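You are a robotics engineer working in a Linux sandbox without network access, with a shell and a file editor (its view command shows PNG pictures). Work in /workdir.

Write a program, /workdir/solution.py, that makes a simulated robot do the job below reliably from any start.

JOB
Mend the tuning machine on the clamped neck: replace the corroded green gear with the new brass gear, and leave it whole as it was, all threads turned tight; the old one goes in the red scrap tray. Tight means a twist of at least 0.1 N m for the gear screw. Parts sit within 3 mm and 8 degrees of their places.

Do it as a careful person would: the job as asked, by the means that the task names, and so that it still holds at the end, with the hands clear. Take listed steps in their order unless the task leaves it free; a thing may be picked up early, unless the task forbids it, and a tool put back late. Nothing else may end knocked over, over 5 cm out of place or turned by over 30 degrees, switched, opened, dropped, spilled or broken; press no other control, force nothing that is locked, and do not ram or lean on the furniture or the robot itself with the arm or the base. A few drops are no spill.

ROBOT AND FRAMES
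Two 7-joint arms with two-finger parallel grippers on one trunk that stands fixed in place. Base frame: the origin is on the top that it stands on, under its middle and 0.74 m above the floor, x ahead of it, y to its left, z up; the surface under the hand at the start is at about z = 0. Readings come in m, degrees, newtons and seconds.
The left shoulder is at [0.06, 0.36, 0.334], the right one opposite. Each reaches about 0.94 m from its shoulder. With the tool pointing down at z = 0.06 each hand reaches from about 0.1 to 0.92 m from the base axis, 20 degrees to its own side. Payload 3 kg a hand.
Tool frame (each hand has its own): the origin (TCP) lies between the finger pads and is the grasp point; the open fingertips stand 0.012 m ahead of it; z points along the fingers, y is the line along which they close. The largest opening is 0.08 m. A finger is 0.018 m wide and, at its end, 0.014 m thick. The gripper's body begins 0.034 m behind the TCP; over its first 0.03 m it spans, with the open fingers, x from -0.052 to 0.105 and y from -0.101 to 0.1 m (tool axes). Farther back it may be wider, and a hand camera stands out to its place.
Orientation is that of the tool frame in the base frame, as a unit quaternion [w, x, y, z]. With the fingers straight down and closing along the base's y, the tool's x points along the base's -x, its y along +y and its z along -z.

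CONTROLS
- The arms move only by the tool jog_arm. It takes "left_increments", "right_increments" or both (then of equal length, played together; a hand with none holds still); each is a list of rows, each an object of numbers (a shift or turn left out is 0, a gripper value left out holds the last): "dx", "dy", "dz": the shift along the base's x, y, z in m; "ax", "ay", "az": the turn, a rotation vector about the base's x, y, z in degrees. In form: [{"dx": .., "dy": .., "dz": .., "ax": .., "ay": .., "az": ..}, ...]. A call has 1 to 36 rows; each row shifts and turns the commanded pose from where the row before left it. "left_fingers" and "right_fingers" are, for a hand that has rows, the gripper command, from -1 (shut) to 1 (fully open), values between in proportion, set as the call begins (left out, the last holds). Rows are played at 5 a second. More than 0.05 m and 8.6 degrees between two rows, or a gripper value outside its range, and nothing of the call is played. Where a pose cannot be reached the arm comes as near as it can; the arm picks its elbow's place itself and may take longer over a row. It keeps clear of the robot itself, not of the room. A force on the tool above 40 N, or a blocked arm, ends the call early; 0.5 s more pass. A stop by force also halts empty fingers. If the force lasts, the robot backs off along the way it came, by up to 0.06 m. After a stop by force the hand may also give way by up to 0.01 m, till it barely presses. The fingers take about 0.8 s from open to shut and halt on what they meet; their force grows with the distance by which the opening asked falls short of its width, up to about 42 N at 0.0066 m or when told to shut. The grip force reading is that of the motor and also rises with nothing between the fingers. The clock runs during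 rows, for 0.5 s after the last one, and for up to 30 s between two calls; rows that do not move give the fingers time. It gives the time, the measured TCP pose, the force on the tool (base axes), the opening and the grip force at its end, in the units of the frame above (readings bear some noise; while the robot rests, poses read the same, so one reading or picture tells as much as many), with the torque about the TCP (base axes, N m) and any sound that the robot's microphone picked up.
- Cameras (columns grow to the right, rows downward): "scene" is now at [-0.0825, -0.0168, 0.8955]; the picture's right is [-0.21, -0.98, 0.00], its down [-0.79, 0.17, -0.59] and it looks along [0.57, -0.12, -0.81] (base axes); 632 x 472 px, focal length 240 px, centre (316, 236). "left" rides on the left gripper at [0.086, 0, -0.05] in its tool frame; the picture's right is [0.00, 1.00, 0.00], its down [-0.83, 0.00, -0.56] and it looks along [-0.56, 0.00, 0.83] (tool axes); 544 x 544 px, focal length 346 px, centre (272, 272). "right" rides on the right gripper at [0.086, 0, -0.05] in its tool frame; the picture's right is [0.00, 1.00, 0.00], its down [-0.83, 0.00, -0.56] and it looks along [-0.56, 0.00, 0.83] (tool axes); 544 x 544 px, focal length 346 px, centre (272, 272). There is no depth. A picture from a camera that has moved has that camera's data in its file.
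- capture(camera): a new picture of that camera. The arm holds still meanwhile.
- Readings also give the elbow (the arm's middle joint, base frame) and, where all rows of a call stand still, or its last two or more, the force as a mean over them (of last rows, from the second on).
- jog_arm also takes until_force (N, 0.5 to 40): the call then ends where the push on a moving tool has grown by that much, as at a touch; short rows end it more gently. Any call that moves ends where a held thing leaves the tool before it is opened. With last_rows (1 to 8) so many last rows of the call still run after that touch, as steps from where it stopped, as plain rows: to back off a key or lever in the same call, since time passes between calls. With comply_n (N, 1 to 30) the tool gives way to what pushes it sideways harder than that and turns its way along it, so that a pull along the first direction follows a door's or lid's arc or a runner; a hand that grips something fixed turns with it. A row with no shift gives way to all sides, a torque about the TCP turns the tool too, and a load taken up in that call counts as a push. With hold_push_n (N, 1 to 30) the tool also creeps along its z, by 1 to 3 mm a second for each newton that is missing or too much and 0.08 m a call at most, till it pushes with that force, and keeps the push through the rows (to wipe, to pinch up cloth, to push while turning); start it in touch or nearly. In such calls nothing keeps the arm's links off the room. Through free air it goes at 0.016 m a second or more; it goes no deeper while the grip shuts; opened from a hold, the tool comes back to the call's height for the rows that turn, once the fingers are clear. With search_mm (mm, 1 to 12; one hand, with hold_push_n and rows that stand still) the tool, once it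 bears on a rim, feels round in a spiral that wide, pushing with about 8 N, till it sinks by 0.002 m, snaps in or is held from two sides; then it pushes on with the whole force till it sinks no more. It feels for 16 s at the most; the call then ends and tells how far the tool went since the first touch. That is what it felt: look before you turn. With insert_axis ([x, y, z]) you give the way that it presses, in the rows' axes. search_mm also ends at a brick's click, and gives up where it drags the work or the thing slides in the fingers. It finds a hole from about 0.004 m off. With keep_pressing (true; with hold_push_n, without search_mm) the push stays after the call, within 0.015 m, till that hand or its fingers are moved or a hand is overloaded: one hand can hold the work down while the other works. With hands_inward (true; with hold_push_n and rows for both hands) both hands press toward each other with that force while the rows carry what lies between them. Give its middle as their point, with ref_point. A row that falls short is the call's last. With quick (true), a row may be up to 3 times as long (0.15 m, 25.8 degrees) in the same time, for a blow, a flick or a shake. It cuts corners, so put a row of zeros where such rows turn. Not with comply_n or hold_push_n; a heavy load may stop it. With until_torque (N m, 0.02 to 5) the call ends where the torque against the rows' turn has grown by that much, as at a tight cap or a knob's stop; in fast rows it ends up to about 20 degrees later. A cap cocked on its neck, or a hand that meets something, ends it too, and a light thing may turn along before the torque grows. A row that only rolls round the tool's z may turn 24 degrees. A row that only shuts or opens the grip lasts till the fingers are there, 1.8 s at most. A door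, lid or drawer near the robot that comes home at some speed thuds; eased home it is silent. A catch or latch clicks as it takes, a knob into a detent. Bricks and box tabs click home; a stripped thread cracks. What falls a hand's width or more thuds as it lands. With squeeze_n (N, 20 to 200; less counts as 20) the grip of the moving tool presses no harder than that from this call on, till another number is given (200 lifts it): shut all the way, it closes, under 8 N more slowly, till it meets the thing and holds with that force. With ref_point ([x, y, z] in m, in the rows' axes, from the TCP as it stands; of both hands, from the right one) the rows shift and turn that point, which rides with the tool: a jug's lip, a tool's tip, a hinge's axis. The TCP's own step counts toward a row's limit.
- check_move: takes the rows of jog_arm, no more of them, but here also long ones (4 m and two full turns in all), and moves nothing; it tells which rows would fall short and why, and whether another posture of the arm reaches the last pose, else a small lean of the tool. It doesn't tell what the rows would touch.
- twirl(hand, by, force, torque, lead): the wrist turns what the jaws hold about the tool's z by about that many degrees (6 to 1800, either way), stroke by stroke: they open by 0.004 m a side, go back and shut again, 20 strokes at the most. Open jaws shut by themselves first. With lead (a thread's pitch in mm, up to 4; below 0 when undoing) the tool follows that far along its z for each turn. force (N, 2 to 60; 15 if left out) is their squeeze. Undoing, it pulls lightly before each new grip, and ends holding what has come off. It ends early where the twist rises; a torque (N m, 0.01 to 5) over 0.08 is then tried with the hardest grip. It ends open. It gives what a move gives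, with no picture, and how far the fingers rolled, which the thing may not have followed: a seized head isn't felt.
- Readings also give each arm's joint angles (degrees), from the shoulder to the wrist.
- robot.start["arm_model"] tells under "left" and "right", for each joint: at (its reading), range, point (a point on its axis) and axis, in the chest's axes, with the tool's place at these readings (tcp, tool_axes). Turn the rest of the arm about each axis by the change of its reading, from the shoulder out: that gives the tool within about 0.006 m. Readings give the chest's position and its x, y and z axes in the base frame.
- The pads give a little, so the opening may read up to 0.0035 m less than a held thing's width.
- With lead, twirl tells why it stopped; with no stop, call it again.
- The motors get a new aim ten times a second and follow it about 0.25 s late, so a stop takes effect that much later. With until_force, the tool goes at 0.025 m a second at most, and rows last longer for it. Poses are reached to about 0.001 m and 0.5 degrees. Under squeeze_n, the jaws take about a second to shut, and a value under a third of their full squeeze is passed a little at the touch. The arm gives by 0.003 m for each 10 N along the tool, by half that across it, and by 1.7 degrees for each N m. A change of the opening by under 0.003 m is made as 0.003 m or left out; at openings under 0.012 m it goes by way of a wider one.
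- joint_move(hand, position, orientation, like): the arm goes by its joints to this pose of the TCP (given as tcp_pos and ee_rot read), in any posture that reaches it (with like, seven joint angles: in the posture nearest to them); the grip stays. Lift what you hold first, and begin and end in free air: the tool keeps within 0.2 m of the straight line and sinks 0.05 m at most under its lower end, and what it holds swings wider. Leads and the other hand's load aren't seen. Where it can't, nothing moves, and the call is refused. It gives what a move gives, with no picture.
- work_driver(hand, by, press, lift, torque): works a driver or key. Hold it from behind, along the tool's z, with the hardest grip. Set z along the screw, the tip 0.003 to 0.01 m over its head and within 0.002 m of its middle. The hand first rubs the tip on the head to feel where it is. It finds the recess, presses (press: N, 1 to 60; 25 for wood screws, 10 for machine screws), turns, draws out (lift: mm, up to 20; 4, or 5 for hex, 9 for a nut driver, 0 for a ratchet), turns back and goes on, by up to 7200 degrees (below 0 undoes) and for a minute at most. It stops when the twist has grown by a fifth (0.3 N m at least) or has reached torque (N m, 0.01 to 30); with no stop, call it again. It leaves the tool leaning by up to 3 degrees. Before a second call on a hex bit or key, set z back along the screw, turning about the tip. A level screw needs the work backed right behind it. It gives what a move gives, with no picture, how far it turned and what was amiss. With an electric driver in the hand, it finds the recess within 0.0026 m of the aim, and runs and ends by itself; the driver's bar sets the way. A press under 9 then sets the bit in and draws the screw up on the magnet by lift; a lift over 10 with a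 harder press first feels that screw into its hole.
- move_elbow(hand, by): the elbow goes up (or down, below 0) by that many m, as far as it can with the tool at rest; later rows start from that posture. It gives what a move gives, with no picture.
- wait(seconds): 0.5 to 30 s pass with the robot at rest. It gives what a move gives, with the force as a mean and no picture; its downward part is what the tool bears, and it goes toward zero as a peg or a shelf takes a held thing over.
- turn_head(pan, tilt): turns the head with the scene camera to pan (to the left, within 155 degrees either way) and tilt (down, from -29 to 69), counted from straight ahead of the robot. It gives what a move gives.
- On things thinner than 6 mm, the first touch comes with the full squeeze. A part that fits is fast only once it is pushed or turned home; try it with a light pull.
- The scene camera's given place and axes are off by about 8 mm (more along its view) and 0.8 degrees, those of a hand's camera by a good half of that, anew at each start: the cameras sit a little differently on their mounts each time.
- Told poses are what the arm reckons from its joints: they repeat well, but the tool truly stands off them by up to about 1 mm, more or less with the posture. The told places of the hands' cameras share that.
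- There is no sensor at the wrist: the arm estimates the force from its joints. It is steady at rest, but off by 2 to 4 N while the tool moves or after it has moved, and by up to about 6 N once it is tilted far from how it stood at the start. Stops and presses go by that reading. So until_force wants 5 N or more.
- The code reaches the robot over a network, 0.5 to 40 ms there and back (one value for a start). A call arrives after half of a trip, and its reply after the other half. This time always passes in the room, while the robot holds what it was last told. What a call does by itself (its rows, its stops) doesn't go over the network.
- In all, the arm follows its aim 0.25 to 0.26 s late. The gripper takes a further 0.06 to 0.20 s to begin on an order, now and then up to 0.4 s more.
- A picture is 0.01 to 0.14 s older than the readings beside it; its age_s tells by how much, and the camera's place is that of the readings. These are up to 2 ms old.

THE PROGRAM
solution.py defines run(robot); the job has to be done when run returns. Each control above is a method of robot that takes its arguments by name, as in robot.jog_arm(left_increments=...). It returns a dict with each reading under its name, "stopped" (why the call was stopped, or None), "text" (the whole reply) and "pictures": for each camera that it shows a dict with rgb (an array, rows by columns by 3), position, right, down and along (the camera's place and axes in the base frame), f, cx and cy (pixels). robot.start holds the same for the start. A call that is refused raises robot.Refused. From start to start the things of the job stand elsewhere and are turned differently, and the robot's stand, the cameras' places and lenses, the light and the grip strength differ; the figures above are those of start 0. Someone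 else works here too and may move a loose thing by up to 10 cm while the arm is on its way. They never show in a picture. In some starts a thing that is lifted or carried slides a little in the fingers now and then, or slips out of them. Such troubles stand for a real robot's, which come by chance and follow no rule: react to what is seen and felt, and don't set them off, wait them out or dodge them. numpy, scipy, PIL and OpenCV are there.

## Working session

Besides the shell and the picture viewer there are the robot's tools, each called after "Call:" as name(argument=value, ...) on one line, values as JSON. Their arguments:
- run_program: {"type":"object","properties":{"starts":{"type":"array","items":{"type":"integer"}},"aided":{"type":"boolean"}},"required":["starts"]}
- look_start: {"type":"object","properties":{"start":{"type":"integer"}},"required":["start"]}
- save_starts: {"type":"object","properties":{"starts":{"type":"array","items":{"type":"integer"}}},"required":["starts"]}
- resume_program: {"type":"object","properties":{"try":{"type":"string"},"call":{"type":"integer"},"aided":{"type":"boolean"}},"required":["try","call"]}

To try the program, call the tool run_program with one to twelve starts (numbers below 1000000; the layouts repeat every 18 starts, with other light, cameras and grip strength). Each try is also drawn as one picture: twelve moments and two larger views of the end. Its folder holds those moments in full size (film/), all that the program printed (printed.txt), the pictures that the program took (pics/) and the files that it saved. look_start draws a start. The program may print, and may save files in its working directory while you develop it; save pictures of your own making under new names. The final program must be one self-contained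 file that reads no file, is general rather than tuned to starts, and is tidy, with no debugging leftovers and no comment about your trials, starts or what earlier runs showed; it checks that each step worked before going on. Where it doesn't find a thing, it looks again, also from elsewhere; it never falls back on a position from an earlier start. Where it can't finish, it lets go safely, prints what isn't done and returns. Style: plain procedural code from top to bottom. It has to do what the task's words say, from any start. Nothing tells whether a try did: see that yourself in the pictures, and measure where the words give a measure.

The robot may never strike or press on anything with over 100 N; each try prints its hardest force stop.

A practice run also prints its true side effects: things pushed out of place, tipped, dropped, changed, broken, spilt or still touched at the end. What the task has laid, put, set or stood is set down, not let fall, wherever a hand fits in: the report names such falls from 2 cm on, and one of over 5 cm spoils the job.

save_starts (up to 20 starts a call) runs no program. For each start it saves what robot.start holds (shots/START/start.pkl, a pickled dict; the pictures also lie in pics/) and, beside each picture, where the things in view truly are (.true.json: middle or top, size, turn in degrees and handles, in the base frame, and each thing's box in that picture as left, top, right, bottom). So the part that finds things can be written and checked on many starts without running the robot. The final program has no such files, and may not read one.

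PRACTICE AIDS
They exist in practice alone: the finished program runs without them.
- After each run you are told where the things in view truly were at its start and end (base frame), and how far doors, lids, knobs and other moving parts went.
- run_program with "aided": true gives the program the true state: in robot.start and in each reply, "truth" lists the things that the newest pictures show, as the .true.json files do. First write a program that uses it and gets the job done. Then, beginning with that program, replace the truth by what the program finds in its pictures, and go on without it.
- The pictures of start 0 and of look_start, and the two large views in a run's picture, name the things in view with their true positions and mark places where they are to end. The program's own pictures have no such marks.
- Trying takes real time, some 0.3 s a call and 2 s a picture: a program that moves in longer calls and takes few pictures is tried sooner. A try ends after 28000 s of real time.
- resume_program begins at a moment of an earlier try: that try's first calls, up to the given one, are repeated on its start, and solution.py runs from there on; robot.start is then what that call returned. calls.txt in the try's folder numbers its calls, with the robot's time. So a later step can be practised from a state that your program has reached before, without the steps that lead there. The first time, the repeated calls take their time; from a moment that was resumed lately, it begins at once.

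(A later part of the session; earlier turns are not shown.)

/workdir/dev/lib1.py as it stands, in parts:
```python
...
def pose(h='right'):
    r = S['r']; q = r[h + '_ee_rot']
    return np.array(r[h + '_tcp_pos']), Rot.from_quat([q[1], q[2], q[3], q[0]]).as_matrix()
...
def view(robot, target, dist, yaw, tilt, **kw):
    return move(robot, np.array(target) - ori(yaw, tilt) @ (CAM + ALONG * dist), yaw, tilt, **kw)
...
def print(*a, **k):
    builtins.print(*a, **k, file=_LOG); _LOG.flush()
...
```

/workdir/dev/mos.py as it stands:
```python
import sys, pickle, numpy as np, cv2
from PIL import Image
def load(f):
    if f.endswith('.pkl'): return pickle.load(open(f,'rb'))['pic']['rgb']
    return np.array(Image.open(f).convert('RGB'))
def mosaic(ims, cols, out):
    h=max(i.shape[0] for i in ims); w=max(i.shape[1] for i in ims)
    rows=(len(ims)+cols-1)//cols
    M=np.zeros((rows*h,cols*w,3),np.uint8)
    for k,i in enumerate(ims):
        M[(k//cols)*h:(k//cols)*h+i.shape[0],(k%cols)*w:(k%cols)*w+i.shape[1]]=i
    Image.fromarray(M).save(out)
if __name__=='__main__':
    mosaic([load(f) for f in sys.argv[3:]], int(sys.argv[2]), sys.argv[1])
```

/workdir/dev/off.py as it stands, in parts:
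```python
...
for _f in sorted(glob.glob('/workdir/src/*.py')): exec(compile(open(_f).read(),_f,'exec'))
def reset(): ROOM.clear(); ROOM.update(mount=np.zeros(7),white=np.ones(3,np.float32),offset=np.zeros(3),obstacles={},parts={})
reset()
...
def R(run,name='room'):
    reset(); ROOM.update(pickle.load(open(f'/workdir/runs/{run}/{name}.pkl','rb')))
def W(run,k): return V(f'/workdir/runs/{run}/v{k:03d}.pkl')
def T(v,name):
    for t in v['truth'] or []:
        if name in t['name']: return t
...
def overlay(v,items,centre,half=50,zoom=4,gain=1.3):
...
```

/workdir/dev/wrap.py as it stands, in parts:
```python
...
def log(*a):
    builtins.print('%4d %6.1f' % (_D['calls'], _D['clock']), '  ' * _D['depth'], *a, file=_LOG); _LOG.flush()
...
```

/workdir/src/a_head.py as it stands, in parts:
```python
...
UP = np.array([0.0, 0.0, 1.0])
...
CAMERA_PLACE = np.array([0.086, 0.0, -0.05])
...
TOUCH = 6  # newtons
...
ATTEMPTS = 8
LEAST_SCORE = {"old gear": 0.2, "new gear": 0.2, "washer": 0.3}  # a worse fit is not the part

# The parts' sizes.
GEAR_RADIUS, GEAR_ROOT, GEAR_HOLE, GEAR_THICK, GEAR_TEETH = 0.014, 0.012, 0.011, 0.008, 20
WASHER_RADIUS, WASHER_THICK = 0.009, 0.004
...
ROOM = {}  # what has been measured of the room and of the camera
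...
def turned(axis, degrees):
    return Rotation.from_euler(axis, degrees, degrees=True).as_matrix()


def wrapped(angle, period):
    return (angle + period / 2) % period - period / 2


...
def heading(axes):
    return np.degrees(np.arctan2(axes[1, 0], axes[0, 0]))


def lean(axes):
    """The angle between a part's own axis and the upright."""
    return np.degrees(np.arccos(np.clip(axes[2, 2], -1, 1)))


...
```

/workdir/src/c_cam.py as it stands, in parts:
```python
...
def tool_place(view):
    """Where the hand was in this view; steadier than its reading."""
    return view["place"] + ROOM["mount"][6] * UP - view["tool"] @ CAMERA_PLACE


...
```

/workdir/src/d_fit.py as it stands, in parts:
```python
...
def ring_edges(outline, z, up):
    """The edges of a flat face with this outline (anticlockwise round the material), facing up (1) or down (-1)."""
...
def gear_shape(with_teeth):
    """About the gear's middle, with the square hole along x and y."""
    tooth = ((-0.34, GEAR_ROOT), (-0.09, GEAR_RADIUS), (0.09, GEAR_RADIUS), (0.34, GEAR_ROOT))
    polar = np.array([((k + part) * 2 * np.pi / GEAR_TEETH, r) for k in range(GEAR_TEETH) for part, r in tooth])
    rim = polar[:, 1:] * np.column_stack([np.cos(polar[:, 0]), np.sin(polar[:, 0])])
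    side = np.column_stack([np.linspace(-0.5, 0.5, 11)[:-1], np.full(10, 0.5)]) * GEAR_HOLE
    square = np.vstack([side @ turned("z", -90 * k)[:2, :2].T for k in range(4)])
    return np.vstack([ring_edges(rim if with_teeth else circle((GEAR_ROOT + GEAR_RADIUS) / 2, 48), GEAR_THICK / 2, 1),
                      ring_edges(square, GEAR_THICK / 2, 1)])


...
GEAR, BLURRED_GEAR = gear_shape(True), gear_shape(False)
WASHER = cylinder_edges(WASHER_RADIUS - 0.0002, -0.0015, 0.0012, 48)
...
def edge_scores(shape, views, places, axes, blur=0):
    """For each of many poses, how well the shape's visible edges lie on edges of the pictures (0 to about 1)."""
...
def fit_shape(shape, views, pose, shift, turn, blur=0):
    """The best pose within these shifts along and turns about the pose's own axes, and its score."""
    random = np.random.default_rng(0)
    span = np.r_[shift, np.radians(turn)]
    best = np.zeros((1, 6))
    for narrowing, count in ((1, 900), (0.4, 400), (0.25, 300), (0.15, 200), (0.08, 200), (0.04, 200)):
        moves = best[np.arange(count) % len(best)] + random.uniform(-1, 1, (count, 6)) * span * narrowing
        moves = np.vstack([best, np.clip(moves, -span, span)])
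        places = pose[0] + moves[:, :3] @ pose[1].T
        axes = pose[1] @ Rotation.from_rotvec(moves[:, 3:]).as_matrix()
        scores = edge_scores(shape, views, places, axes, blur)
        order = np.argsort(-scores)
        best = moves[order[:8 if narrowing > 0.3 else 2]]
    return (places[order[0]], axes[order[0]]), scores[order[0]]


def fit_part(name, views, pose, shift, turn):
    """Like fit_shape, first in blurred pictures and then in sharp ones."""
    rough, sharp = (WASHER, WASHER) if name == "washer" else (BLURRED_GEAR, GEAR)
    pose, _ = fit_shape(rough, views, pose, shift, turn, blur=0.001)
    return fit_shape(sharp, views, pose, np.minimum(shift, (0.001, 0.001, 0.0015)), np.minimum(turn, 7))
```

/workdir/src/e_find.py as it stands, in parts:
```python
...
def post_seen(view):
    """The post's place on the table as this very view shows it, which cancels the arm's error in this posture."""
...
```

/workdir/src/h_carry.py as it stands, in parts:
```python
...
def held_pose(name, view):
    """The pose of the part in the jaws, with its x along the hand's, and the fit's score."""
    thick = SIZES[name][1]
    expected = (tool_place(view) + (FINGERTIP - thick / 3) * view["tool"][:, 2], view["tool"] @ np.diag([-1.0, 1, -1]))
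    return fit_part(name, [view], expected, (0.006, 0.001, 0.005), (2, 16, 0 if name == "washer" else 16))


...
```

```bash
cd /workdir; wc -l src/*; grep -v "fit_part" runs/019_start1/log.txt | sed 's/(right hand): //; s/the force on the tool changed by as much as was asked.*as far along as/TOUCH/' | cut -c1-210 | head -150
```

```text
  103 src/a_head.py
   76 src/b_move.py
  124 src/c_cam.py
  104 src/d_fit.py
   84 src/e_find.py
  177 src/f_room.py
  144 src/g_parts.py
  163 src/h_carry.py
   67 src/i_screw.py
  122 src/z_run.py
 1164 total
   0    0.0  > survey 
  16   15.7    = stands_on_post [v2, v3, v4] -> True
  49   50.7    = calibrate [v8, v9, v10, v11, v12, v13] -> True
  49   50.7  < survey  -> None
  49   50.7  > look_things_over 
  49   50.7    > find_tray 
  53   62.5    < find_tray  -> v16
  53   62.5    > locate  new gear
  60   68.3      = part_in_views new gear [v17, v18] -> [(-259.5 53.4 4.0), h4.6 l0.0]
  60   68.3    < locate  -> [[(-259.5 53.4 4.0), h4.6 l0.0], [v17, v18]]
  60   68.3       TRUE new brass gear (-258.5 53.4 4.0) 5.0 0
  60   68.3  < look_things_over  -> None
  60   68.3  > undo_screw 
  65   76.4      = post_seen v19 -> (-0.3 0.2 -0.1)
  68   78.3      = post_seen v20 -> (-0.2 0.5 -0.3)
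  71   80.2      = post_seen v21 -> (-0.2 0.2 -0.1)
  74   82.0      = post_seen v22 -> (-0.0 0.3 -0.2)
  77   83.9      = post_seen v23 -> (0.1 0.3 -0.3)
  79   88.7      STOP stopped in row 17 TOUCH  (0.7 0.7 91.0) [-1.1, 0.2, 2.5] 0.0
  81   90.5    = feel_head  -> 0.07903
  81   90.5    > turn_screw  7 False
  87   94.8      = post_seen v24 -> (-0.0 0.1 0.3)
  90   96.7      = post_seen v25 -> (-0.1 0.1 0.3)
  93   98.5      = post_seen v26 -> (-0.0 0.1 0.3)
  96  100.4      = post_seen v27 -> (-0.1 0.4 0.0)
  99  102.2      = post_seen v28 -> (0.0 -0.1 0.1)
 145  173.3    < turn_screw  -> [-0.01, 0, 0.01, 0, -0.05, 0.05]
 145  173.3       TRUE gear screw (0.5 0.4 75.0) 134.0 0
 150  176.9      = post_seen v29 -> (0.0 0.3 -0.3)
 153  178.8      = post_seen v30 -> (0.0 0.2 -0.3)
 156  180.6      = post_seen v31 -> (-0.2 0.4 -0.2)
 159  182.5      = post_seen v32 -> (-0.1 0.4 -0.2)
 162  184.4      = post_seen v33 -> (-0.2 0.4 -0.2)
 164  188.7      STOP stopped in row 15 TOUCH  (1.2 0.1 93.9) [-1.0, 0.1, 1.4] 0.0
 166  190.4    = feel_head  -> 0.0819
 166  190.4  < undo_screw  -> None
 166  190.4  > take_off_screw 
 166  190.4    > locate  washer
 174  198.9      = part_in_views washer [v34, v35] -> [(-0.2 -0.6 72.0), h-1.1 l0.0]
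 174  198.9    < locate  -> [[(-0.2 -0.6 72.0), h-1.1 l0.0], [v34, v35]]
 174  198.9       TRUE thick gear washer (0.5 0.4 72.0) 177.0 0
 174  198.9       TRUE gear screw (0.5 0.4 75.0) 133.0 0
 175  198.9    = plan_grasp  washer [(-0.2 -0.6 72.0), h-1.1 l0.0] -> [[(-0.2 -0.6 82.7), 59.89, 0], (-0.2 -0.6 117.7), 0.027]
 175  198.9    > pick_up  washer [(-0.2 -0.6 72.0), h-1.1 l0.0] [[(-0.2 -0.6 82.7), 59.89, 0], (-0.2 -0.6 117.7), 0.027]
 182  211.6      = take_hold  washer [(-0.2 -0.6 72.0), h-1.1 l0.0] [[(-0.2 -0.6 82.7), 59.89, 0], (-0.2 -0.6 117.7), 0.027] -> True
 183  214.0    < pick_up  -> True
 183  214.0    > set_down  washer arr(47, 3) arr(16,) [-0.2712]
 188  223.8      STOP stopped in row 11 TOUCH  (-130.6 21.0 12.4) [-0.4, -0.2, 2.1] 0.0166
 190  226.0    < set_down  -> True
 190  226.0    > locate  washer
 197  232.5      = part_in_views washer [v37, v38] -> [(-130.5 20.3 2.0), h1.0 l0.0]
 197  232.5    < locate  -> [[(-130.5 20.3 2.0), h1.0 l0.0], [v37, v38]]
 197  232.5       TRUE thick gear washer (-130.5 20.4 2.0) 132.0 0
 197  232.5       TRUE gear screw (-129.5 21.4 7.0) 88.0 0
 197  232.5  < take_off_screw  -> None
 197  232.5  > scrap_old_gear 
 197  232.5    > find_tray 
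 201  238.4    < find_tray  -> v39
 201  238.4    > locate  old gear
 208  244.7      = part_in_views old gear [v40, v41] -> [(-0.0 -0.2 66.0), h0.7 l0.0]
 208  244.7    < locate  -> [[(-0.0 -0.2 66.0), h0.7 l0.0], [v40, v41]]
 208  244.7       TRUE corroded green gear (0.5 0.4 66.0) -180.0 0
 209  244.7    = plan_grasp  old gear [(-0.0 -0.2 66.0), h0.7 l0.0] -> [[(-0.0 -0.2 75.3), 89.89, 0], (-0.0 -0.2 110.3), 0.032]
 209  244.7    > pick_up  old gear [(-0.0 -0.2 66.0), h0.7 l0.0] [[(-0.0 -0.2 75.3), 89.89, 0], (-0.0 -0.2 110.3), 0.032]
 216  256.4      = take_hold  old gear [(-0.0 -0.2 66.0), h0.7 l0.0] [[(-0.0 -0.2 75.3), 89.89, 0], (-0.0 -0.2 110.3), 0.032] -> True
 217  258.8    < pick_up  -> True
 217  258.8    > set_down  old gear [(-175.8 -84.4 4.0), (-183.8 -76.4 4.0), (-167.8 -92.4 4.0), (-183.8 -84.4 4.0), (-167.8 -84.4 4.0), (-175.8 -92.4 4.0)] arr(16,) [0.08104, -11.92, 15.08, 30.08]
 222  267.7      STOP stopped in row 10 TOUCH  (-176.3 -84.6 17.1) [-0.5, -0.4, 1.7] 0.0266
 224  270.0    < set_down  -> True
 224  270.0    > find_tray 
 228  274.9    < find_tray  -> v43
 228  274.9    > locate  old gear
 235  281.2      = part_in_views old gear [v44, v45] -> [(-176.5 -85.2 8.0), h-44.9 l0.0]
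 235  281.2    < locate  -> [[(-176.5 -85.2 8.0), h-44.9 l0.0], [v44, v45]]
 235  281.2       TRUE corroded green gear (-175.5 -84.6 8.0) 135.0 0
 235  281.2  < scrap_old_gear  -> None
 235  281.2  > fit_new_gear 
 235  281.2    > locate  new gear
 242  288.6      = part_in_views new gear [v46, v47] -> [(-259.2 53.5 4.0), h4.7 l0.0]
 242  288.6    < locate  -> [[(-259.2 53.5 4.0), h4.7 l0.0], [v46, v47]]
 242  288.6       TRUE new brass gear (-258.5 53.4 4.0) 5.0 0
 243  288.6    = plan_grasp  new gear [(-259.2 53.5 4.0), h4.7 l0.0] -> [[(-259.2 53.5 13.3), 94.71, 0], (-259.2 53.5 48.3), 0.037]
 243  288.6    > pick_up  new gear [(-259.2 53.5 4.0), h4.7 l0.0] [[(-259.2 53.5 13.3), 94.71, 0], (-259.2 53.5 48.3), 0.037]
 250  301.5      = take_hold  new gear [(-259.2 53.5 4.0), h4.7 l0.0] [[(-259.2 53.5 13.3), 94.71, 0], (-259.2 53.5 48.3), 0.037] -> True
 251  303.9    < pick_up  -> True
 251  303.9    > put_on_post  new gear 0.062
 253  308.2      > line_up  new gear 0.078
 255  309.2        = held_pose new gear v49 -> [[(0.2 5.0 87.6), h88.6 l1.3], 0.5845]
 255  309.2        = post_seen v49 -> (-0.2 0.2 0.0)
 258  311.7        = held_pose new gear v50 -> [[(-0.6 1.5 77.1), h89.7 l1.3], 0.4815]
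 258  311.7        = post_seen v50 -> (-1.5 0.2 -0.1)
 261  313.7        = held_pose new gear v51 -> [[(-0.2 -5.3 79.4), h91.6 l22.2], 0.347]
 261  313.7        = post_seen v51 -> (-0.1 0.2 -0.1)
 264  316.2        = held_pose new gear v52 -> [[(-0.7 3.4 75.8), h89.4 l22.1], 0.5391]
 264  316.2        = post_seen v52 -> (0.3 0.2 0.1)
 267  318.6        = held_pose new gear v53 -> [[(0.6 -1.9 80.2), h90.7 l0.7], 0.6393]
 267  318.6        = post_seen v53 -> (-0.2 0.3 -0.1)
 270  320.7        = held_pose new gear v54 -> [[(-0.6 3.8 74.8), h89.2 l1.5], 0.4986]
 270  320.7        = post_seen v54 -> (-0.3 0.2 -0.0)
 273  322.7        = held_pose new gear v55 -> [[(0.1 -1.5 79.6), h89.1 l0.5], 0.5698]
 273  322.7        = post_seen v55 -> (-0.1 0.3 -0.1)
 274  323.6      < line_up  -> False
 274  323.6         TRUE new brass gear (0.5 -3.6 80.0) 0.0 0
 274  323.6         TRUE thick gear washer (-130.5 20.4 2.0) 132.0 0
 274  323.6         TRUE gear screw (-129.5 21.4 7.0) 88.0 0
 274  323.6         TRUE corroded green gear (-175.5 -84.6 8.0) 135.0 0
 274  323.6    < put_on_post  -> False
 274  323.6    > set_down  new gear arr(50, 3) (-660.2 90073.7 179968.3) [0.08001]
 277  328.4      STOP stopped in row 13 the held thing left the tool; the commanded pose is now the measured one (-130.2 99.4 98.3) [0.4, -0.8, 0.8] 0.0
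 277  328.4    < set_down  -> False
 277  328.4    > locate  new gear
 284  335.0      = part_in_views new gear [v56, v57] -> [(-132.7 101.9 4.0), h-5.0 l0.0]
 284  335.0    < locate  -> [[(-132.7 101.9 4.0), h-5.0 l0.0], [v56, v57]]
 284  335.0       TRUE new brass gear (-131.5 102.4 4.0) -95.0 0
 285  335.0    = plan_grasp  new gear [(-132.7 101.9 4.0), h-5.0 l0.0] -> [[(-132.7 101.9 13.3), -5.027, 0], (-132.7 101.9 48.3), 0.037]
 285  335.0    > pick_up  new gear [(-132.7 101.9 4.0), h-5.0 l0.0] [[(-132.7 101.9 13.3), -5.027, 0], (-132.7 101.9 48.3), 0.037]
 292  345.9      = take_hold  new gear [(-132.7 101.9 4.0), h-5.0 l0.0] [[(-132.7 101.9 13.3), -5.027, 0], (-132.7 101.9 48.3), 0.037] -> True
 293  348.2    < pick_up  -> True
 293  348.2    > put_on_post  new gear 0.062
 295  350.4      STOP stopped in row 3 the held thing left the tool; the commanded pose is now the measured one (-110.6 85.2 97.9) [-1.0, -0.8, 0.7] 0.0
 295  350.4    < put_on_post  -> False
 295  350.4    > locate  new gear
 302  356.9      = part_in_views new gear [v59, v60] -> [(-128.0 109.7 4.0), h-2.1 l0.0]
 302  356.9    < locate  -> [[(-128.0 109.7 4.0), h-2.1 l0.0], [v59, v60]]
 302  356.9       TRUE new brass gear (-127.5 110.4 4.0) -92.0 0
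 303  356.9    = plan_grasp  new gear [(-128.0 109.7 4.0), h-2.1 l0.0] -> [[(-128.0 109.7 13.3), -2.105, 0], (-128.0 109.7 48.3), 0.037]
 303  356.9    > pick_up  new gear [(-128.0 109.7 4.0), h-2.1 l0.0] [[(-128.0 109.7 13.3), -2.105, 0], (-128.0 109.7 48.3), 0.037]
 310  368.0        STOP stopped in row 12 TOUCH  (-126.8 110.5 12.2) [-0.1, -0.5, 2.7] 0.0367
 312  370.1      = take_hold  new gear [(-128.0 109.7 4.0), h-2.1 l0.0] [[(-128.0 109.7 13.3), -2.105, 0], (-128.0 109.7 48.3), 0.037] -> True
 313  372.4    < pick_up  -> True
 313  372.4    > put_on_post  new gear 0.062
 316  377.6      > line_up  new gear 0.078
 318  378.6        = held_pose new gear v62 -> [[(-0.6 1.1 87.6), h89.7 l1.1], 0.6263]
 318  378.6        = post_seen v62 -> (-0.1 0.2 -0.4)
 321  381.0        = held_pose new gear v63 -> [[(0.5 -6.1 81.4), h87.1 l23.1], 0.2878]
 321  381.0        = post_seen v63 -> (-0.3 0.2 -0.1)
 324  383.7        = held_pose new gear v64 -> [[(-1.4 6.3 68.9), h91.8 l21.1], 0.5139]
 324  383.7        = post_seen v64 -> (-0.1 0.2 -0.0)
 327  386.1        = held_pose new gear v65 -> [[(-0.1 -5.3 81.7), h91.5 l2.3], 0.6057]
 327  386.1        = post_seen v65 -> (-0.3 0.2 -0.2)
 330  388.3        = held_pose new gear v66 -> [[(-0.4 6.2 73.7), h89.3 l0.9], 0.505]
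 330  388.3        = post_seen v66 -> (-0.1 0.3 -0.3)
 333  390.6        = held_pose new gear v67 -> [[(0.1 -2.2 79.7), h89.6 l1.8], 0.5989]
 333  390.6        = post_seen v67 -> (0.0 0.0 0.0)
 336  392.6        = held_pose new gear v68 -> [[(0.1 -0.1 77.8), h89.5 l0.7], 0.5946]
 336  392.6        = post_seen v68 -> (-0.1 0.3 -0.2)
 337  393.5      < line_up  -> True
 337  393.5         TRUE new brass gear (1.5 -3.6 80.0) 1.0 2
 337  393.5         TRUE thick gear washer (-130.5 20.4 2.0) 132.0 0
 337  393.5         TRUE gear screw (-129.5 21.4 7.0) 88.0 0
```

```bash
cd /workdir; cat > dev/L <<'E'
#!/bin/bash
# L run [extra grep -v pattern]
grep -v -E "fit_part|post_seen|part_in_views|take_hold|> locate|find_tray|> pick_up${2:+|$2}" /workdir/runs/$1/log.txt | sed 's/(right hand): //; s/the force on the tool changed by as much as was asked.*as far along as/TOUCH/; s/stopped in //; s/; the commanded pose is now the measured one//; s/   */  /g' | cut -c1-170
E
chmod +x dev/L; dev/L 019_start1 | awk '$1>337 && $1<470' | grep -v TRUE | head -50; echo; dev/L 019_start0 | awk '$1>235' | grep -v "held_pose" | head -60
```

```text
 338  396.0  STOP row 10 TOUCH  (0.0 -1.6 82.8) [-0.9, -0.9, 1.1] 0.0266
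 339  400.2  STOP row 3 it sank and bears again, or is held from two sides (0.1 1.0 75.4) [-0.7, -0.6, 1.9] 0.0266
 341  402.5  < put_on_post  -> True
 349  411.0  < locate  -> [[(-0.1 -0.5 66.0), h1.5 l0.0], [v69, v70]]
 349  411.0  < fit_new_gear  -> None
 349  411.0  > put_back_screw 
 357  420.2  < locate  -> [[(-130.8 20.4 2.0), h1.7 l0.0], [v71, v72]]
 358  420.2  = plan_grasp  washer [(-130.8 20.4 2.0), h1.7 l0.0] -> [[(-130.8 20.4 12.7), 9.892, 0], (-130.8 20.4 47.7), 0.027]
 364  431.1  STOP row 12 the force on the tool passed its limit at 40 N (the readings are from after the stop); the commanded pose is now the m (-130.3 20.5 12.2) [0.1, -
 367  435.3  < pick_up  -> True
 367  435.3  > put_on_post  washer 0.07
 369  439.4  > line_up  washer 0.084
 371  440.4  = held_pose washer v74 -> [[(1.2 -3.5 99.7), h90.2 l5.7], 0.5619]
 374  443.0  = held_pose washer v75 -> [[(0.1 -1.2 84.7), h89.9 l4.1], 0.4558]
 377  445.0  = held_pose washer v76 -> [[(-1.3 10.7 84.2), h89.6 l22.3], 0.4825]
 378  446.8  STOP row 3 TOUCH t (-0.1 -6.1 86.3) [-0.3, 0.1, -1.2] 0.0162
 380  447.8  = held_pose washer v77 -> [[(2.1 -1.1 84.1), h90.1 l33.3], 0.487]
 383  450.7  = held_pose washer v78 -> [[(-1.0 -4.7 83.9), h89.9 l18.2], 0.6025]
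 386  453.1  = held_pose washer v79 -> [[(0.3 7.5 84.5), h89.8 l14.9], 0.3862]
 389  455.7  = held_pose washer v80 -> [[(-0.3 -8.4 86.2), h90.0 l15.9], 0.6148]
 390  457.1  < line_up  -> False
 390  457.1  < put_on_post  -> False
 390  457.1  > set_down  washer arr(54, 3) arr(16,) [-4.62]
 396  468.7  STOP row 9 TOUCH t (-130.6 19.4 15.9) [-0.6, -0.4, 1.3] 0.0162
 398  471.0  < set_down  -> True
 405  477.6  < locate  -> [[(-127.9 20.0 2.0), h0.4 l0.0], [v81, v82]]
 406  477.6  = plan_grasp  washer [(-127.9 20.0 2.0), h0.4 l0.0] -> [[(-127.9 20.0 12.7), -10.11, 0], (-127.9 20.0 47.7), 0.027]
 414  491.6  < pick_up  -> True
 414  491.6  > put_on_post  washer 0.07
 416  496.1  > line_up  washer 0.084
 418  497.1  = held_pose washer v84 -> [[(-0.4 -6.7 100.1), h89.7 l3.8], 0.5268]
 421  499.7  = held_pose washer v85 -> [[(0.4 2.3 82.0), h89.8 l3.5], 0.4939]
 424  501.7  = held_pose washer v86 -> [[(-0.7 7.5 84.9), h89.6 l13.2], 0.296]
 424  501.7  < line_up  -> False
 424  501.7  < put_on_post  -> False
 424  501.7  > set_down  washer arr(54, 3) arr(16,) [-0.08093]
 430  514.4  STOP row 12 TOUCH  (-129.3 20.4 12.4) [-1.0, -1.0, 1.3] 0.0169
 432  516.6  < set_down  -> True
 439  523.3  < locate  -> [[(-129.9 20.0 2.0), h0.9 l0.0], [v87, v88]]
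 440  523.3  = plan_grasp  washer [(-129.9 20.0 2.0), h0.9 l0.0] -> [[(-129.9 20.0 12.7), 9.892, 0], (-129.9 20.0 47.7), 0.027]
 448  537.5  < pick_up  -> True
 448  537.5  > put_on_post  washer 0.07
 450  541.5  > line_up  washer 0.084
 452  542.5  = held_pose washer v90 -> [[(-0.2 -1.9 98.6), h90.2 l5.7], 0.5511]
 455  545.1  = held_pose washer v91 -> [[(0.4 0.3 83.3), h90.1 l3.3], 0.5834]
 458  547.1  = held_pose washer v92 -> [[(-0.4 0.3 84.4), h90.0 l3.7], 0.6005]
 461  549.1  = held_pose washer v93 -> [[(0.8 7.7 86.0), h90.4 l23.8], 0.4525]
 464  551.7  = held_pose washer v94 -> [[(-1.7 2.9 76.3), h89.9 l29.4], 0.536]
 467  554.3  = held_pose washer v95 -> [[(0.7 -5.3 89.2), h90.0 l3.5], 0.6448]

 244  311.8  < pick_up  -> True
 244  311.8  > set_down  new gear arr(40, 3) (1911.8 92747.0 182541.6) [30.02]
 250  320.2  STOP row 11 TOUCH  (-129.6 98.9 15.5) [0.2, 0.4, 2.1] 0.0264
 252  322.5  < set_down  -> True
 263  337.1  < locate  -> [[(-127.5 99.3 4.0), h0.1 l0.0], [v46, v47]]
 263  337.1  TRUE new brass gear (-127.8 99.4 4.0) 0.0 0
 264  337.1  = plan_grasp  new gear [(-127.5 99.3 4.0), h0.1 l0.0] -> [[(-127.5 99.3 13.3), 0.1168, 0], (-127.5 99.3 48.3), 0.037]
 272  350.6  < pick_up  -> True
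 272  350.6  > put_on_post  new gear 0.062
 274  355.1  > line_up  new gear 0.078
 279  358.6  < line_up  -> False
 279  358.6  TRUE new brass gear (0.2 4.4 76.0) 88.0 9
 279  358.6  TRUE thick gear washer (-129.8 -80.6 2.0) 157.0 0
 279  358.6  TRUE gear screw (-130.8 -80.6 7.0) 117.0 0
 279  358.6  TRUE corroded green gear (-226.8 -2.6 8.0) 165.0 0
 279  358.6  < put_on_post  -> False
 279  358.6  > set_down  new gear arr(40, 3) (-452.5 90382.7 180177.3) [8.676]
 285  370.9  STOP row 12 TOUCH  (-129.7 18.8 14.8) [-0.3, 0.0, 2.6] 0.0267
 287  373.2  < set_down  -> True
 295  380.0  < locate  -> [[(-131.6 19.4 4.0), h-0.1 l0.0], [v51, v52]]
 295  380.0  TRUE new brass gear (-131.8 19.4 4.0) 0.0 0
 296  380.0  = plan_grasp  new gear [(-131.6 19.4 4.0), h-0.1 l0.0] -> [[(-131.6 19.4 13.3), -0.1123, 0], (-131.6 19.4 48.3), 0.037]
 304  393.2  < pick_up  -> True
 304  393.2  > put_on_post  new gear 0.062
 307  398.8  > line_up  new gear 0.078
 312  402.2  < line_up  -> False
 312  402.2  TRUE new brass gear (-0.8 2.4 79.0) 90.0 21
 312  402.2  TRUE thick gear washer (-129.8 -80.6 2.0) 157.0 0
 312  402.2  TRUE gear screw (-130.8 -80.6 7.0) 117.0 0
 312  402.2  TRUE corroded green gear (-226.8 -2.6 8.0) 165.0 0
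 312  402.2  < put_on_post  -> False
 312  402.2  > set_down  new gear arr(40, 3) (-452.6 90382.6 180177.2) [20.6]
 318  414.5  STOP row 12 TOUCH  (-129.6 19.3 16.2) [-0.3, 0.0, 1.7] 0.0267
 320  416.8  < set_down  -> True
 330  430.5  < locate  -> [[(-124.3 19.1 4.0), h0.5 l0.0], [v56, v57]]
 330  430.5  TRUE new brass gear (-124.8 19.4 4.0) -180.0 0
 331  430.5  = plan_grasp  new gear [(-124.3 19.1 4.0), h0.5 l0.0] -> [[(-124.3 19.1 13.3), 0.4826, 0], (-124.3 19.1 48.3), 0.037]
 339  444.1  < pick_up  -> True
 339  444.1  > put_on_post  new gear 0.062
 342  449.5  > line_up  new gear 0.078
 344  450.5  < line_up  -> False
 344  450.5  TRUE new brass gear (-0.8 0.4 90.0) -90.0 0
 344  450.5  TRUE thick gear washer (-129.8 -80.6 2.0) 157.0 0
 344  450.5  TRUE gear screw (-130.8 -80.6 7.0) 117.0 0
 344  450.5  TRUE corroded green gear (-226.8 -2.6 8.0) 165.0 0
 344  450.5  < put_on_post  -> False
 344  450.5  > set_down  new gear arr(40, 3) (-359.9 90475.3 180269.9) [0.243]
 350  462.9  STOP row 12 TOUCH  (-130.0 19.0 13.0) [-0.4, 0.8, 2.3] 0.0267
 352  465.2  < set_down  -> True
 359  471.4  < locate  -> [[(-130.3 19.4 4.0), h0.4 l0.0], [v60, v61]]
 359  471.4  TRUE new brass gear (-130.8 20.4 4.0) -180.0 0
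 360  471.4  = plan_grasp  new gear [(-130.3 19.4 4.0), h0.4 l0.0] -> [[(-130.3 19.4 13.3), 0.3748, 0], (-130.3 19.4 48.3), 0.037]
 368  484.6  < pick_up  -> True
 368  484.6  > put_on_post  new gear 0.062
 371  490.3  > line_up  new gear 0.078
 392  504.5  < line_up  -> False
 392  504.5  TRUE new brass gear (-0.8 0.4 78.0) -90.0 0
 392  504.5  TRUE thick gear washer (-129.8 -80.6 2.0) 157.0 0
 392  504.5  TRUE gear screw (-130.8 -80.6 7.0) 117.0 0
 392  504.5  TRUE corroded green gear (-226.8 -2.6 8.0) 165.0 0
```

```bash
cd /workdir; cat > /tmp/t7.py <<'E'
exec(open('/workdir/dev/off.py').read())
run='019_start1'; R(run); ims=[]
for k in (49,55,62,68):
    v=W(run,k); t=T(v,'brass'); p,s=held_pose('new gear',v)
    ims.append(overlay(v,[(GEAR,p)],p[0],half=80,zoom=2.5,gain=1.3) if 0 else overlay(v,[(GEAR,p)],p[0],half=66,zoom=3))
    print(k,(p[0]-tool_place(v))@v['tool'],(t['centre']-tool_place(v))@v['tool'],s)
fs=[k for k in range(69,140) if os.path.exists(f'runs/{run}/v{k:03d}.pkl') and 0.014<W(run,k)['gap']<0.019][:4]
for k in fs:
    v=W(run,k); t=T(v,'washer'); p,s=held_pose('washer',v)
    ims.append(overlay(v,[(WASHER,p)],p[0],half=66,zoom=3))
    print(k,(p[0]-tool_place(v))@v['tool'],(t['centre']-tool_place(v))@v['tool'],s)
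mosaic(ims,4,'/tmp/m1.png')
E
python /tmp/t7.py
```

```text
49 [-0.004   0.0002  0.0118] [ 0.0006 -0.0011  0.0094] 0.5845014798891948
55 [-0.003   0.0003  0.011 ] [ 0.0001 -0.0002  0.0096] 0.5698464464423227
62 [-0.0014 -0.      0.0116] [ 0.0004 -0.0011  0.0102] 0.6263261201418878
68 [-0.0024  0.0003  0.0121] [ 0.0013 -0.0012  0.0101] 0.5945588947700167
74 [ 0.0042 -0.0001  0.0074] [ 0.0004 -0.0005  0.0121] 0.5619410357433604
75 [ 0.0054 -0.0004  0.0069] [ 0.0003 -0.0008  0.0121] 0.4557731997877671
76 [-0.0049  0.0003  0.0063] [ 0.0002 -0.0006  0.0117] 0.48248179000839014
77 [-0.0034 -0.0009  0.006 ] [-0.0016 -0.0004  0.0129] 0.4870390107633542
```

View /tmp/m1.png

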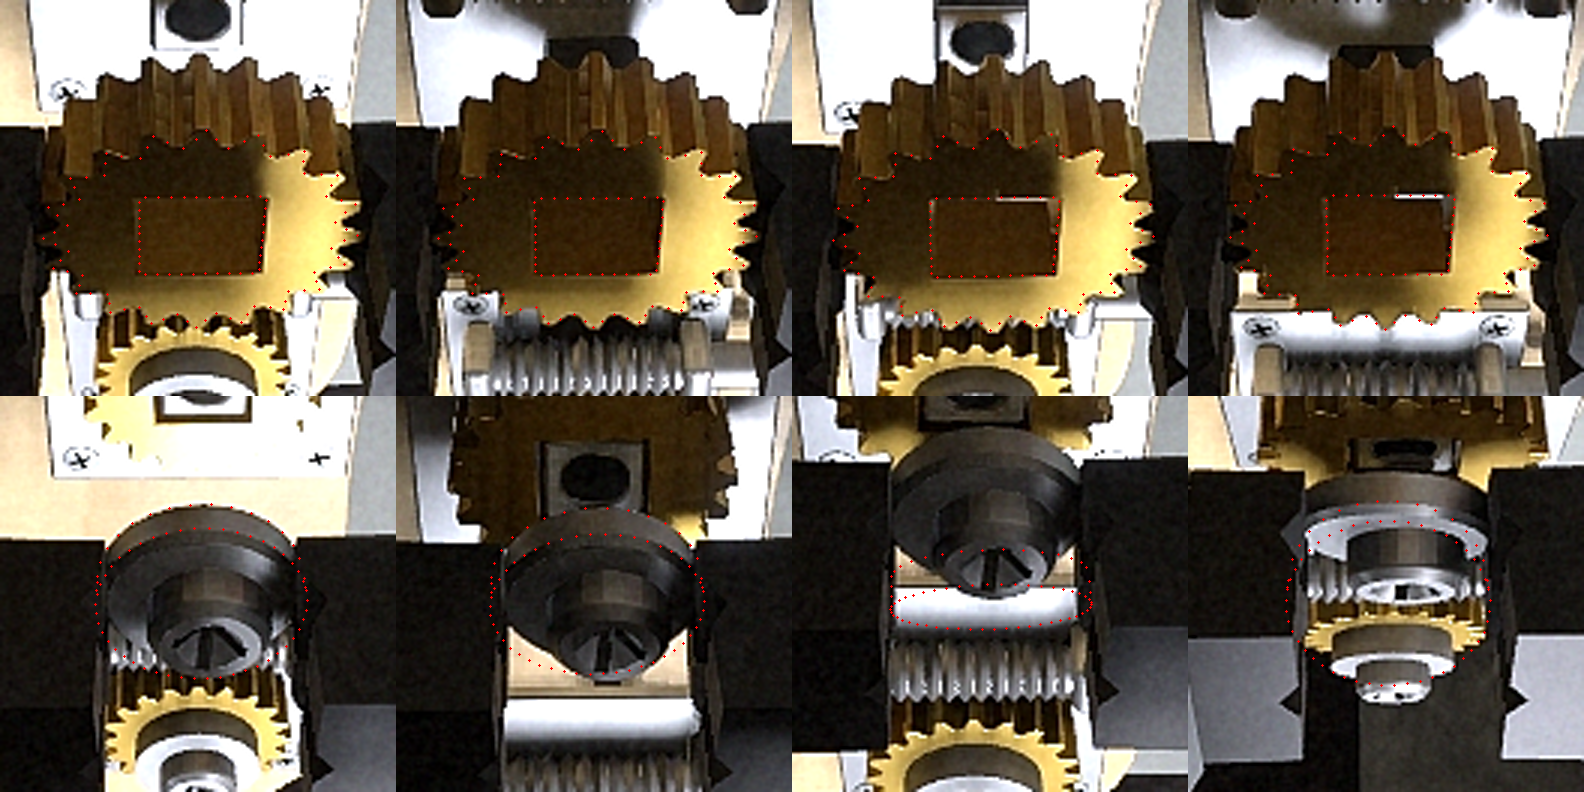

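```bash
cd /workdir; cat > /tmp/t8.py <<'E'
exec(open('/workdir/dev/off.py').read())
for run in ('019_start1','019_start0'):
    R(run)
    for k in range(19,34):
        v=W(run,k); print(k,np.round((tool_place(v)-post_seen(v))*1e3,1),np.round((tool_place(v)-v['reading']-ROOM['offset'])*1e3,1),end=' | ' if k%3 else '\n')
    print()
# shape of the new gear from hover views on the table
data=[]
for run in ('019_start1','019_start0'):
    R(run)
    for k in range(34,70):
        if not os.path.exists(f'runs/{run}/v{k:03d}.pkl'): continue
        v=W(run,k); t=T(v,'brass')
        if t and t['centre'][2]<0.005 and 0.03<v['gap']<0.04 and np.linalg.norm(tool_place(v)-t['centre'])<0.06:
            p,s=fit_part('new gear',[v],(np.array(t['centre']),turned('z',t['yaw'])),(0.003,0.003,0),(0,0,5)); data.append((dict(ROOM),v,p)); print(run,k,round(s,2))
def shape(tip,root,a,b,hole,z):
    tooth=((-b,root),(-a,tip),(a,tip),(b,root))
    polar=np.array([((k+part)*2*np.pi/20,r) for k in range(20) for part,r in tooth])
    rim=polar[:,1:]*np.column_stack([np.cos(polar[:,0]),np.sin(polar[:,0])])
    side=np.column_stack([np.linspace(-0.5,0.5,11)[:-1],np.full(10,0.5)])*hole
    sq=np.vstack([side@turned('z',-90*k)[:2,:2].T for k in range(4)])
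    return np.vstack([ring_edges(rim,z,1),ring_edges(sq,z,1)])
from scipy.optimize import minimize
def cost(x):
    tot=0
    for rm,v,p in data:
        ROOM.update(rm); tot+=edge_scores(shape(x[0]/1e3,x[1]/1e3,x[2]/5,x[3]/5,x[4]/1e3,0.004),[v],p[0][None],p[1][None])[0]
    return -tot/len(data)
x0=np.array([14,12,.45,1.7,11]); r=minimize(cost,x0,method='Nelder-Mead',options=dict(initial_simplex=np.vstack([x0,x0-0.2*np.eye(5)]))); print(cost(x0),r.fun,r.x/[1,1,5,5,1])
E
python /tmp/t8.py
```

```text
19 [ -1.   -0.3 100.4] [-0.3 -0.2  1. ] | 20 [  0.5  -0.6 100.1] [-0.2  0.   0.8] | 21 [ -0.2   0.7 100. ] [-0.5 -0.4  1. ]
22 [  0.5  -0.4 100. ] [-0.2 -0.1  0.8] | 23 [ -0.4  -0.3 100. ] [-0.  -0.1  0.8] | 24 [  0.3  -0.2 101.6] [ 0.  -0.2  1.2]
25 [  0.3  -0.2 101.6] [ 0.  -0.2  1.2] | 26 [  0.3  -0.2 101.6] [ 0.  -0.2  1.2] | 27 [ -0.7   0.  101.6] [0.1 0.1 1. ]
28 [  0.5   0.8 101.6] [-0.3 -0.3  1.1] | 29 [ -0.2  -0.6 100.7] [-0.2 -0.3  0.6] | 30 [ -0.2  -0.6 100.6] [-0.2 -0.4  0.6]
31 [  0.1   0.5 100.6] [-0.4 -0.   0.8] | 32 [ -0.1   0.4 100.6] [-0.4 -0.   0.8] | 33 [ -0.1   0.4 100.6] [-0.4 -0.   0.8]

19 [  0.7   0.1 100.2] [ 0.1 -0.2  0.7] | 20 [  0.7   0.1 100.1] [ 0.1 -0.2  0.6] | 21 [ -0.4   0.2 100.3] [-0.2 -0.3  0.8]
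22 [  0.4  -0.9 100.2] [-0.2 -0.2  0.9] | 23 [ -0.3   0.4 100.1] [-0.3 -0.2  0.6] | 24 [  1.   -0.3 101.4] [ 0.2 -0.2  0.6]
25 [  0.1  -0.1 101.3] [ 0.2 -0.2  0.7] | 26 [  0.8  -0.3 101. ] [ 0.2 -0.3  0.4] | 27 [ -0.2  -0.2 101. ] [ 0.1 -0.4  0.7]
28 [  0.    0.8 100.9] [-0.1  0.   0.8] | 29 [  0.3  -0.6 101.1] [ 0.3 -0.1  0.7] | 30 [  0.5   0.4 100.9] [-0.2 -0.4  0.6]
31 [ 43.2  29.4 154.2] [ 0.2 -0.   1. ] | 32 [ 43.1 -29.8 152.9] [ 0.2 -0.1  1.2] | 33 [ -0.3   0.4 118.9] [-0.4 -0.2  1.1]

019_start1 48 0.85
019_start1 58 0.75
019_start1 61 0.75
019_start0 45 0.77
019_start0 48 0.65
019_start0 53 0.68
019_start0 58 0.67
019_start0 62 0.65
-0.7218678250830082 -0.7345474774266139 [14.1484 11.9898  0.1042  0.3778 10.5948]
```

```bash
cd /workdir; grep -v -E "post_seen" runs/019_start0/log.txt | tail -22 | sed 's/(right hand): //; s/the force on the tool changed by as much as was asked.*as far along as/TOUCH/' | cut -c1-150; grep "40 N" runs/019_start0/log.txt | cut -c1-60; grep -E "fit_part washer" runs/019_start0/log.txt | head -12 | sed 's/.*\[v/[v/; s/\[(.*\] ->/->/' 
```

```text
 441  560.0         TRUE thick gear washer (-129.8 -80.6 2.0) 157.0 0
 441  560.0         TRUE gear screw (-130.8 -80.6 7.0) 117.0 0
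 441  560.0         TRUE corroded green gear (-226.8 -2.6 8.0) 165.0 0
 442  562.8      STOP stopped in row 11 TOUCH  (-0.0 -5.3 82.9) [0.3, -0.6, 2.0] 0.0267
 443  570.0      STOP stopped in row 3 it sank and bears again, or is held from two sides; the commanded pose is now the measured one (-0.3 -0.7 75.2)
 445  572.5    < put_on_post  -> True
 445  572.5    > locate  new gear
 452  580.5        = fit_part new gear [v80, v81] [(0.8 -1.6 65.0), h0.0 l0.0] [0.002, 0.002, 0.009] [0, 0, 45] -> [[(-0.0 -0.7 62.7), h0.4 l0.0], 0.5
 452  580.5        = fit_part new gear [v80, v81] [(-0.0 -0.7 62.7), h0.4 l0.0] [0.002, 0.002, 0.005] [35, 35, 22.5] -> [[(0.5 -1.0 63.6), h1.1 l8.9],
 452  580.5        = fit_part new gear [v80, v81] [(-54.9 -17.9 66.0), h0.0 l0.0] [0.002, 0.002, 0.009] [0, 0, 45] -> [[(-54.4 -17.8 66.7), h-24.1 l0.
 452  580.5        = fit_part new gear [v80, v81] [(-54.4 -17.8 66.7), h-24.1 l0.0] [0.002, 0.002, 0.005] [35, 35, 22.5] -> [[(-53.8 -19.3 70.2), h-28
 452  580.5        = fit_part new gear [v80, v81] [(88.2 49.1 86.0), h0.0 l0.0] [0.002, 0.002, 0.009] [0, 0, 45] -> [[(86.0 50.2 88.0), h-15.3 l0.0], 
 452  580.5        = fit_part new gear [v80, v81] [(86.0 50.2 88.0), h-15.3 l0.0] [0.002, 0.002, 0.005] [35, 35, 22.5] -> [[(86.7 48.5 86.9), h-18.0 l
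 452  580.5        = fit_part new gear [v80, v81] [(65.2 87.2 -2.0), h0.0 l0.0] [0.002, 0.002, 0.009] [0, 0, 45] -> [[(66.8 89.6 -2.6), h12.8 l0.0], 0
 452  580.5        = fit_part new gear [v80, v81] [(66.8 89.6 -2.6), h12.8 l0.0] [0.002, 0.002, 0.005] [35, 35, 22.5] -> [[(65.9 87.0 0.7), h-4.5 l21.
 452  580.5      = part_in_views new gear [v80, v81] -> [(0.5 -1.0 63.6), h1.1 l8.9]
 452  580.5    < locate  -> [[(0.5 -1.0 63.6), h1.1 l8.9], [v80, v81]]
 452  580.5       TRUE new brass gear (-0.8 0.4 66.0) -90.0 0
 452  580.5    = plan_grasp  new gear [(0.5 -1.0 63.6), h1.1 l8.9] -> None
 452  580.5    = plan_grasp  new gear [(0.5 -1.0 63.6), h1.1 l8.9] -> None
 452  580.5    > pick_up  new gear [(0.5 -1.0 63.6), h1.1 l8.9] None
 454  586.4  END
 414  534.7        STOP stopped in row 12 (right hand): the 
[v31, v32] -> [[(0.3 0.3 72.5), h0.0 l0.0], 0.8219]
[v31, v32] -> [[(0.3 0.2 72.6), h0.1 l7.2], 0.8247]
[v31, v32] -> [[(0.3 0.3 72.0), h-0.3 l0.0], 0.8215]
[v31, v32] -> [[(-70.6 11.3 22.4), h0.0 l0.0], 0.3426]
[v31, v32] -> [[(-70.4 12.2 22.0), h-1.5 l20.2], 0.4013]
[v31, v32] -> [[(-75.5 14.6 7.3), h0.0 l0.0], 0.4254]
[v31, v32] -> [[(-75.3 15.0 7.0), h-0.8 l21.9], 0.4798]
[v31, v32] -> [[(58.8 85.4 9.6), h0.0 l0.0], 0.3741]
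[v31, v32] -> [[(58.4 83.7 15.3), h2.4 l33.4], 0.4993]
[v33] -> [[(0.2 0.0 72.0), h-0.3 l0.0], 0.5812]
[v34, v35] -> [[(-129.9 -81.0 3.1), h0.0 l0.0], 0.7055]
[v34, v35] -> [[(-130.2 -80.4 -0.9), h3.6 l31.0], 0.681]
```

```bash
cd /workdir; python - <<'E'
s=open('/workdir/src/a_head.py').read()
s=s.replace("0.014, 0.012, 0.011, 0.008, 20","0.014, 0.012, 0.0106, 0.008, 20")
s=s.replace('''LEAST_SCORE = {"old gear": 0.2, "new gear": 0.2, "washer": 0.3}  # a worse fit is not the part''','''LEAST_SCORE = {"old gear": 0.3, "new gear": 0.3, "washer": 0.52}  # a worse fit is not the part''')
open('/workdir/src/a_head.py','w').write(s)
s=open('/workdir/src/d_fit.py').read()
s=s.replace("((-0.34, GEAR_ROOT), (-0.09, GEAR_RADIUS), (0.09, GEAR_RADIUS), (0.34, GEAR_ROOT))","((-0.38, GEAR_ROOT), (-0.11, GEAR_RADIUS), (0.11, GEAR_RADIUS), (0.38, GEAR_ROOT))")
a=s.index('    random = np.random'); b=s.index('def fit_part')
s=s[:a]+'''    def poses(moves):
        moves = moves * np.r_[shift, np.radians(turn)]
        return pose[0] + moves[:, :3] @ pose[1].T, pose[1] @ Rotation.from_rotvec(moves[:, 3:]).as_matrix()

    random = np.random.default_rng(0)
    moves = np.vstack([np.zeros(6), random.uniform(-1, 1, (700, 6))])
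    for kept in (40, 30, 24, 20, 16, 12, 12, 10, 8, 8, 1):  # the best are kept and bred with each other
        scores = edge_scores(shape, views, *poses(moves), blur)
        best = moves[np.argsort(-scores)[:kept]]
        a, b, c = best[random.integers(kept, size=(3, 130))]
        moves = np.vstack([best, np.clip(a + 0.6 * (b - c) + random.normal(0, 0.02, a.shape), -1, 1)])
    places, axes = poses(best)
    return (places[0], axes[0]), scores.max()


'''+s[b:]
s=s.replace("np.minimum(shift, (0.001, 0.001, 0.0015))","np.minimum(shift, 0.002)")
open('/workdir/src/d_fit.py','w').write(s)
s=open('/workdir/src/c_cam.py').read()
s=s.replace('''view["place"] + ROOM["mount"][6] * UP - view["tool"] @ CAMERA_PLACE''','''view["place"] + (ROOM["mount"][6] - ROOM["droop"]) * UP - view["tool"] @ CAMERA_PLACE''')
open('/workdir/src/c_cam.py','w').write(s)
E
sed -i 's/obstacles={},parts={}/obstacles={},places={},droop=0.0009/' dev/off.py
cat > /tmp/t9.py <<'E'
exec(open('/workdir/dev/off.py').read())
for run in ('019_start1','019_start0'):
    R(run)
    for k in range(44,82):
        if not os.path.exists(f'runs/{run}/v{k:03d}.pkl'): continue
        v=W(run,k); t=T(v,'brass')
        if t and 0.024<v['gap']<0.028:
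            t0=time.time()
            e=(tool_place(v)+0.0093*v['tool'][:,2],v['tool']@np.diag([-1.,1,-1]))
            o=[]
            for sh,tu in (((0.002,0.001,0.0015),(1,3,5)),((0.006,0.001,0.005),(2,16,16))):
                p,s=fit_part('new gear',[v],e,sh,tu); o+=[np.round((p[0]-t['centre'])*1e3,1),'h%.1f l%.1f s%.2f |'%(wrapped(heading(p[1])-t['yaw'],90),lean(p[1])-t['tilt'],s)]
            print(k,np.round((t['centre']-e[0])@v['tool']*1e3,1),*o,'%.1f'%(time.time()-t0))
E
python /tmp/t9.py | awk 'NR%2==0'
```

```text
50 [ 0.1 -0.7 -1.5] [-0.8  0.9 -0.9] h0.4 l0.6 s0.59 | [-0.8  1.1 -1. ] h0.4 l0.7 s0.58 | 0.2
52 [-0.  -0.  -0.8] [-0.1  1.2 -1.9] h-0.4 l-0.6 s0.57 | [-0.1  1.  -1.6] h-0.8 l-0.4 s0.58 | 0.2
54 [ 0.3 -0.7 -0.9] [-0.7  0.3  0.2] h0.1 l0.7 s0.61 | [-0.7  1.  -0.2] h-0.1 l0.7 s0.61 | 0.2
62 [ 0.4 -1.1  0. ] [-1.1 -0.  -0.1] h-1.3 l-0.5 s0.62 | [-1.4  2.6 -1.9] h-0.7 l-0.3 s0.58 | 0.2
64 [ 1.1 -0.3  0.5] [-0.5  0.9 -0.4] h0.5 l-0.3 s0.62 | [-0.8  3.  -3.6] h-0.0 l-2.1 s0.53 | 0.2
66 [ 1.1 -0.6  0.5] [-0.6  0.8  0.3] h-0.5 l0.4 s0.60 | [-0.7  2.4 -0.9] h-0.8 l-0.1 s0.59 | 0.2
68 [ 1.3 -1.2 -0.1] [-1.2  1.4 -0.6] h-0.2 l0.4 s0.62 | [-1.5  5.3 -3.4] h-0.5 l-0.6 s0.56 | 0.2
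49 [-0.4  0.5 -0.6] [ 0.4 -2.5  1.4] h0.4 l0.1 s0.58 | [ 0.2  3.5 -2.6] h-0.6 l-0.2 s0.56 | 0.2
54 [ 0.1  0.3 -1.2] [ 0.   2.8 -2.6] h0.0 l1.1 s0.62 | [ 0.   3.2 -2.9] h0.1 l1.0 s0.62 | 0.2
59 [-0.2  0.7 -1. ] [ 0.3 -0.1 -0.3] h0.3 l0.7 s0.61 | [ 0.2  0.1 -3.2] h0.7 l22.2 s0.42 | 0.2
64 [-0.3  0.4 -1.4] [ 0.1  2.8 -2.5] h-0.3 l1.3 s0.59 | [ 0.1  3.1 -2.7] h-0.2 l1.2 s0.59 | 0.2
66 [-0.1  0.2 -0.7] [-0.1  3.4 -2.1] h-0.2 l1.1 s0.61 | [ 0.2 -3.9  2.8] h-15.8 l2.1 s0.40 | 0.2
68 [-0.8  0.2 -0.8] [ 0.1  0.2 -0.5] h-0.2 l0.2 s0.61 | [ 0.1 -0.  -0.4] h-1.9 l1.4 s0.58 | 0.2
73 [-1.4  0.2 -0.7] [ 0.3 -1.3 -0.6] h-0.5 l0.6 s0.63 | [ 0.1  1.4 -2.3] h-0.6 l1.1 s0.60 | 0.2
75 [-1.1  0.6  0.1] [ 0.5 -3.   1.7] h1.3 l1.1 s0.63 | [ 0.5  2.  -1.6] h0.4 l1.6 s0.63 | 0.2
77 [-0.9  0.7 -0.5] [ 0.4  1.  -1.4] h0.6 l-0.7 s0.61 | [ 0.5  2.3 -2.3] h-0.2 l-0.0 s0.60 | 0.2
79 [-1.5  0.6 -0.6] [ 0.4  0.9 -1.9] h-0.1 l0.2 s0.65 | [ 0.4  1.3 -2.1] h-0.2 l0.4 s0.65 | 0.2
```

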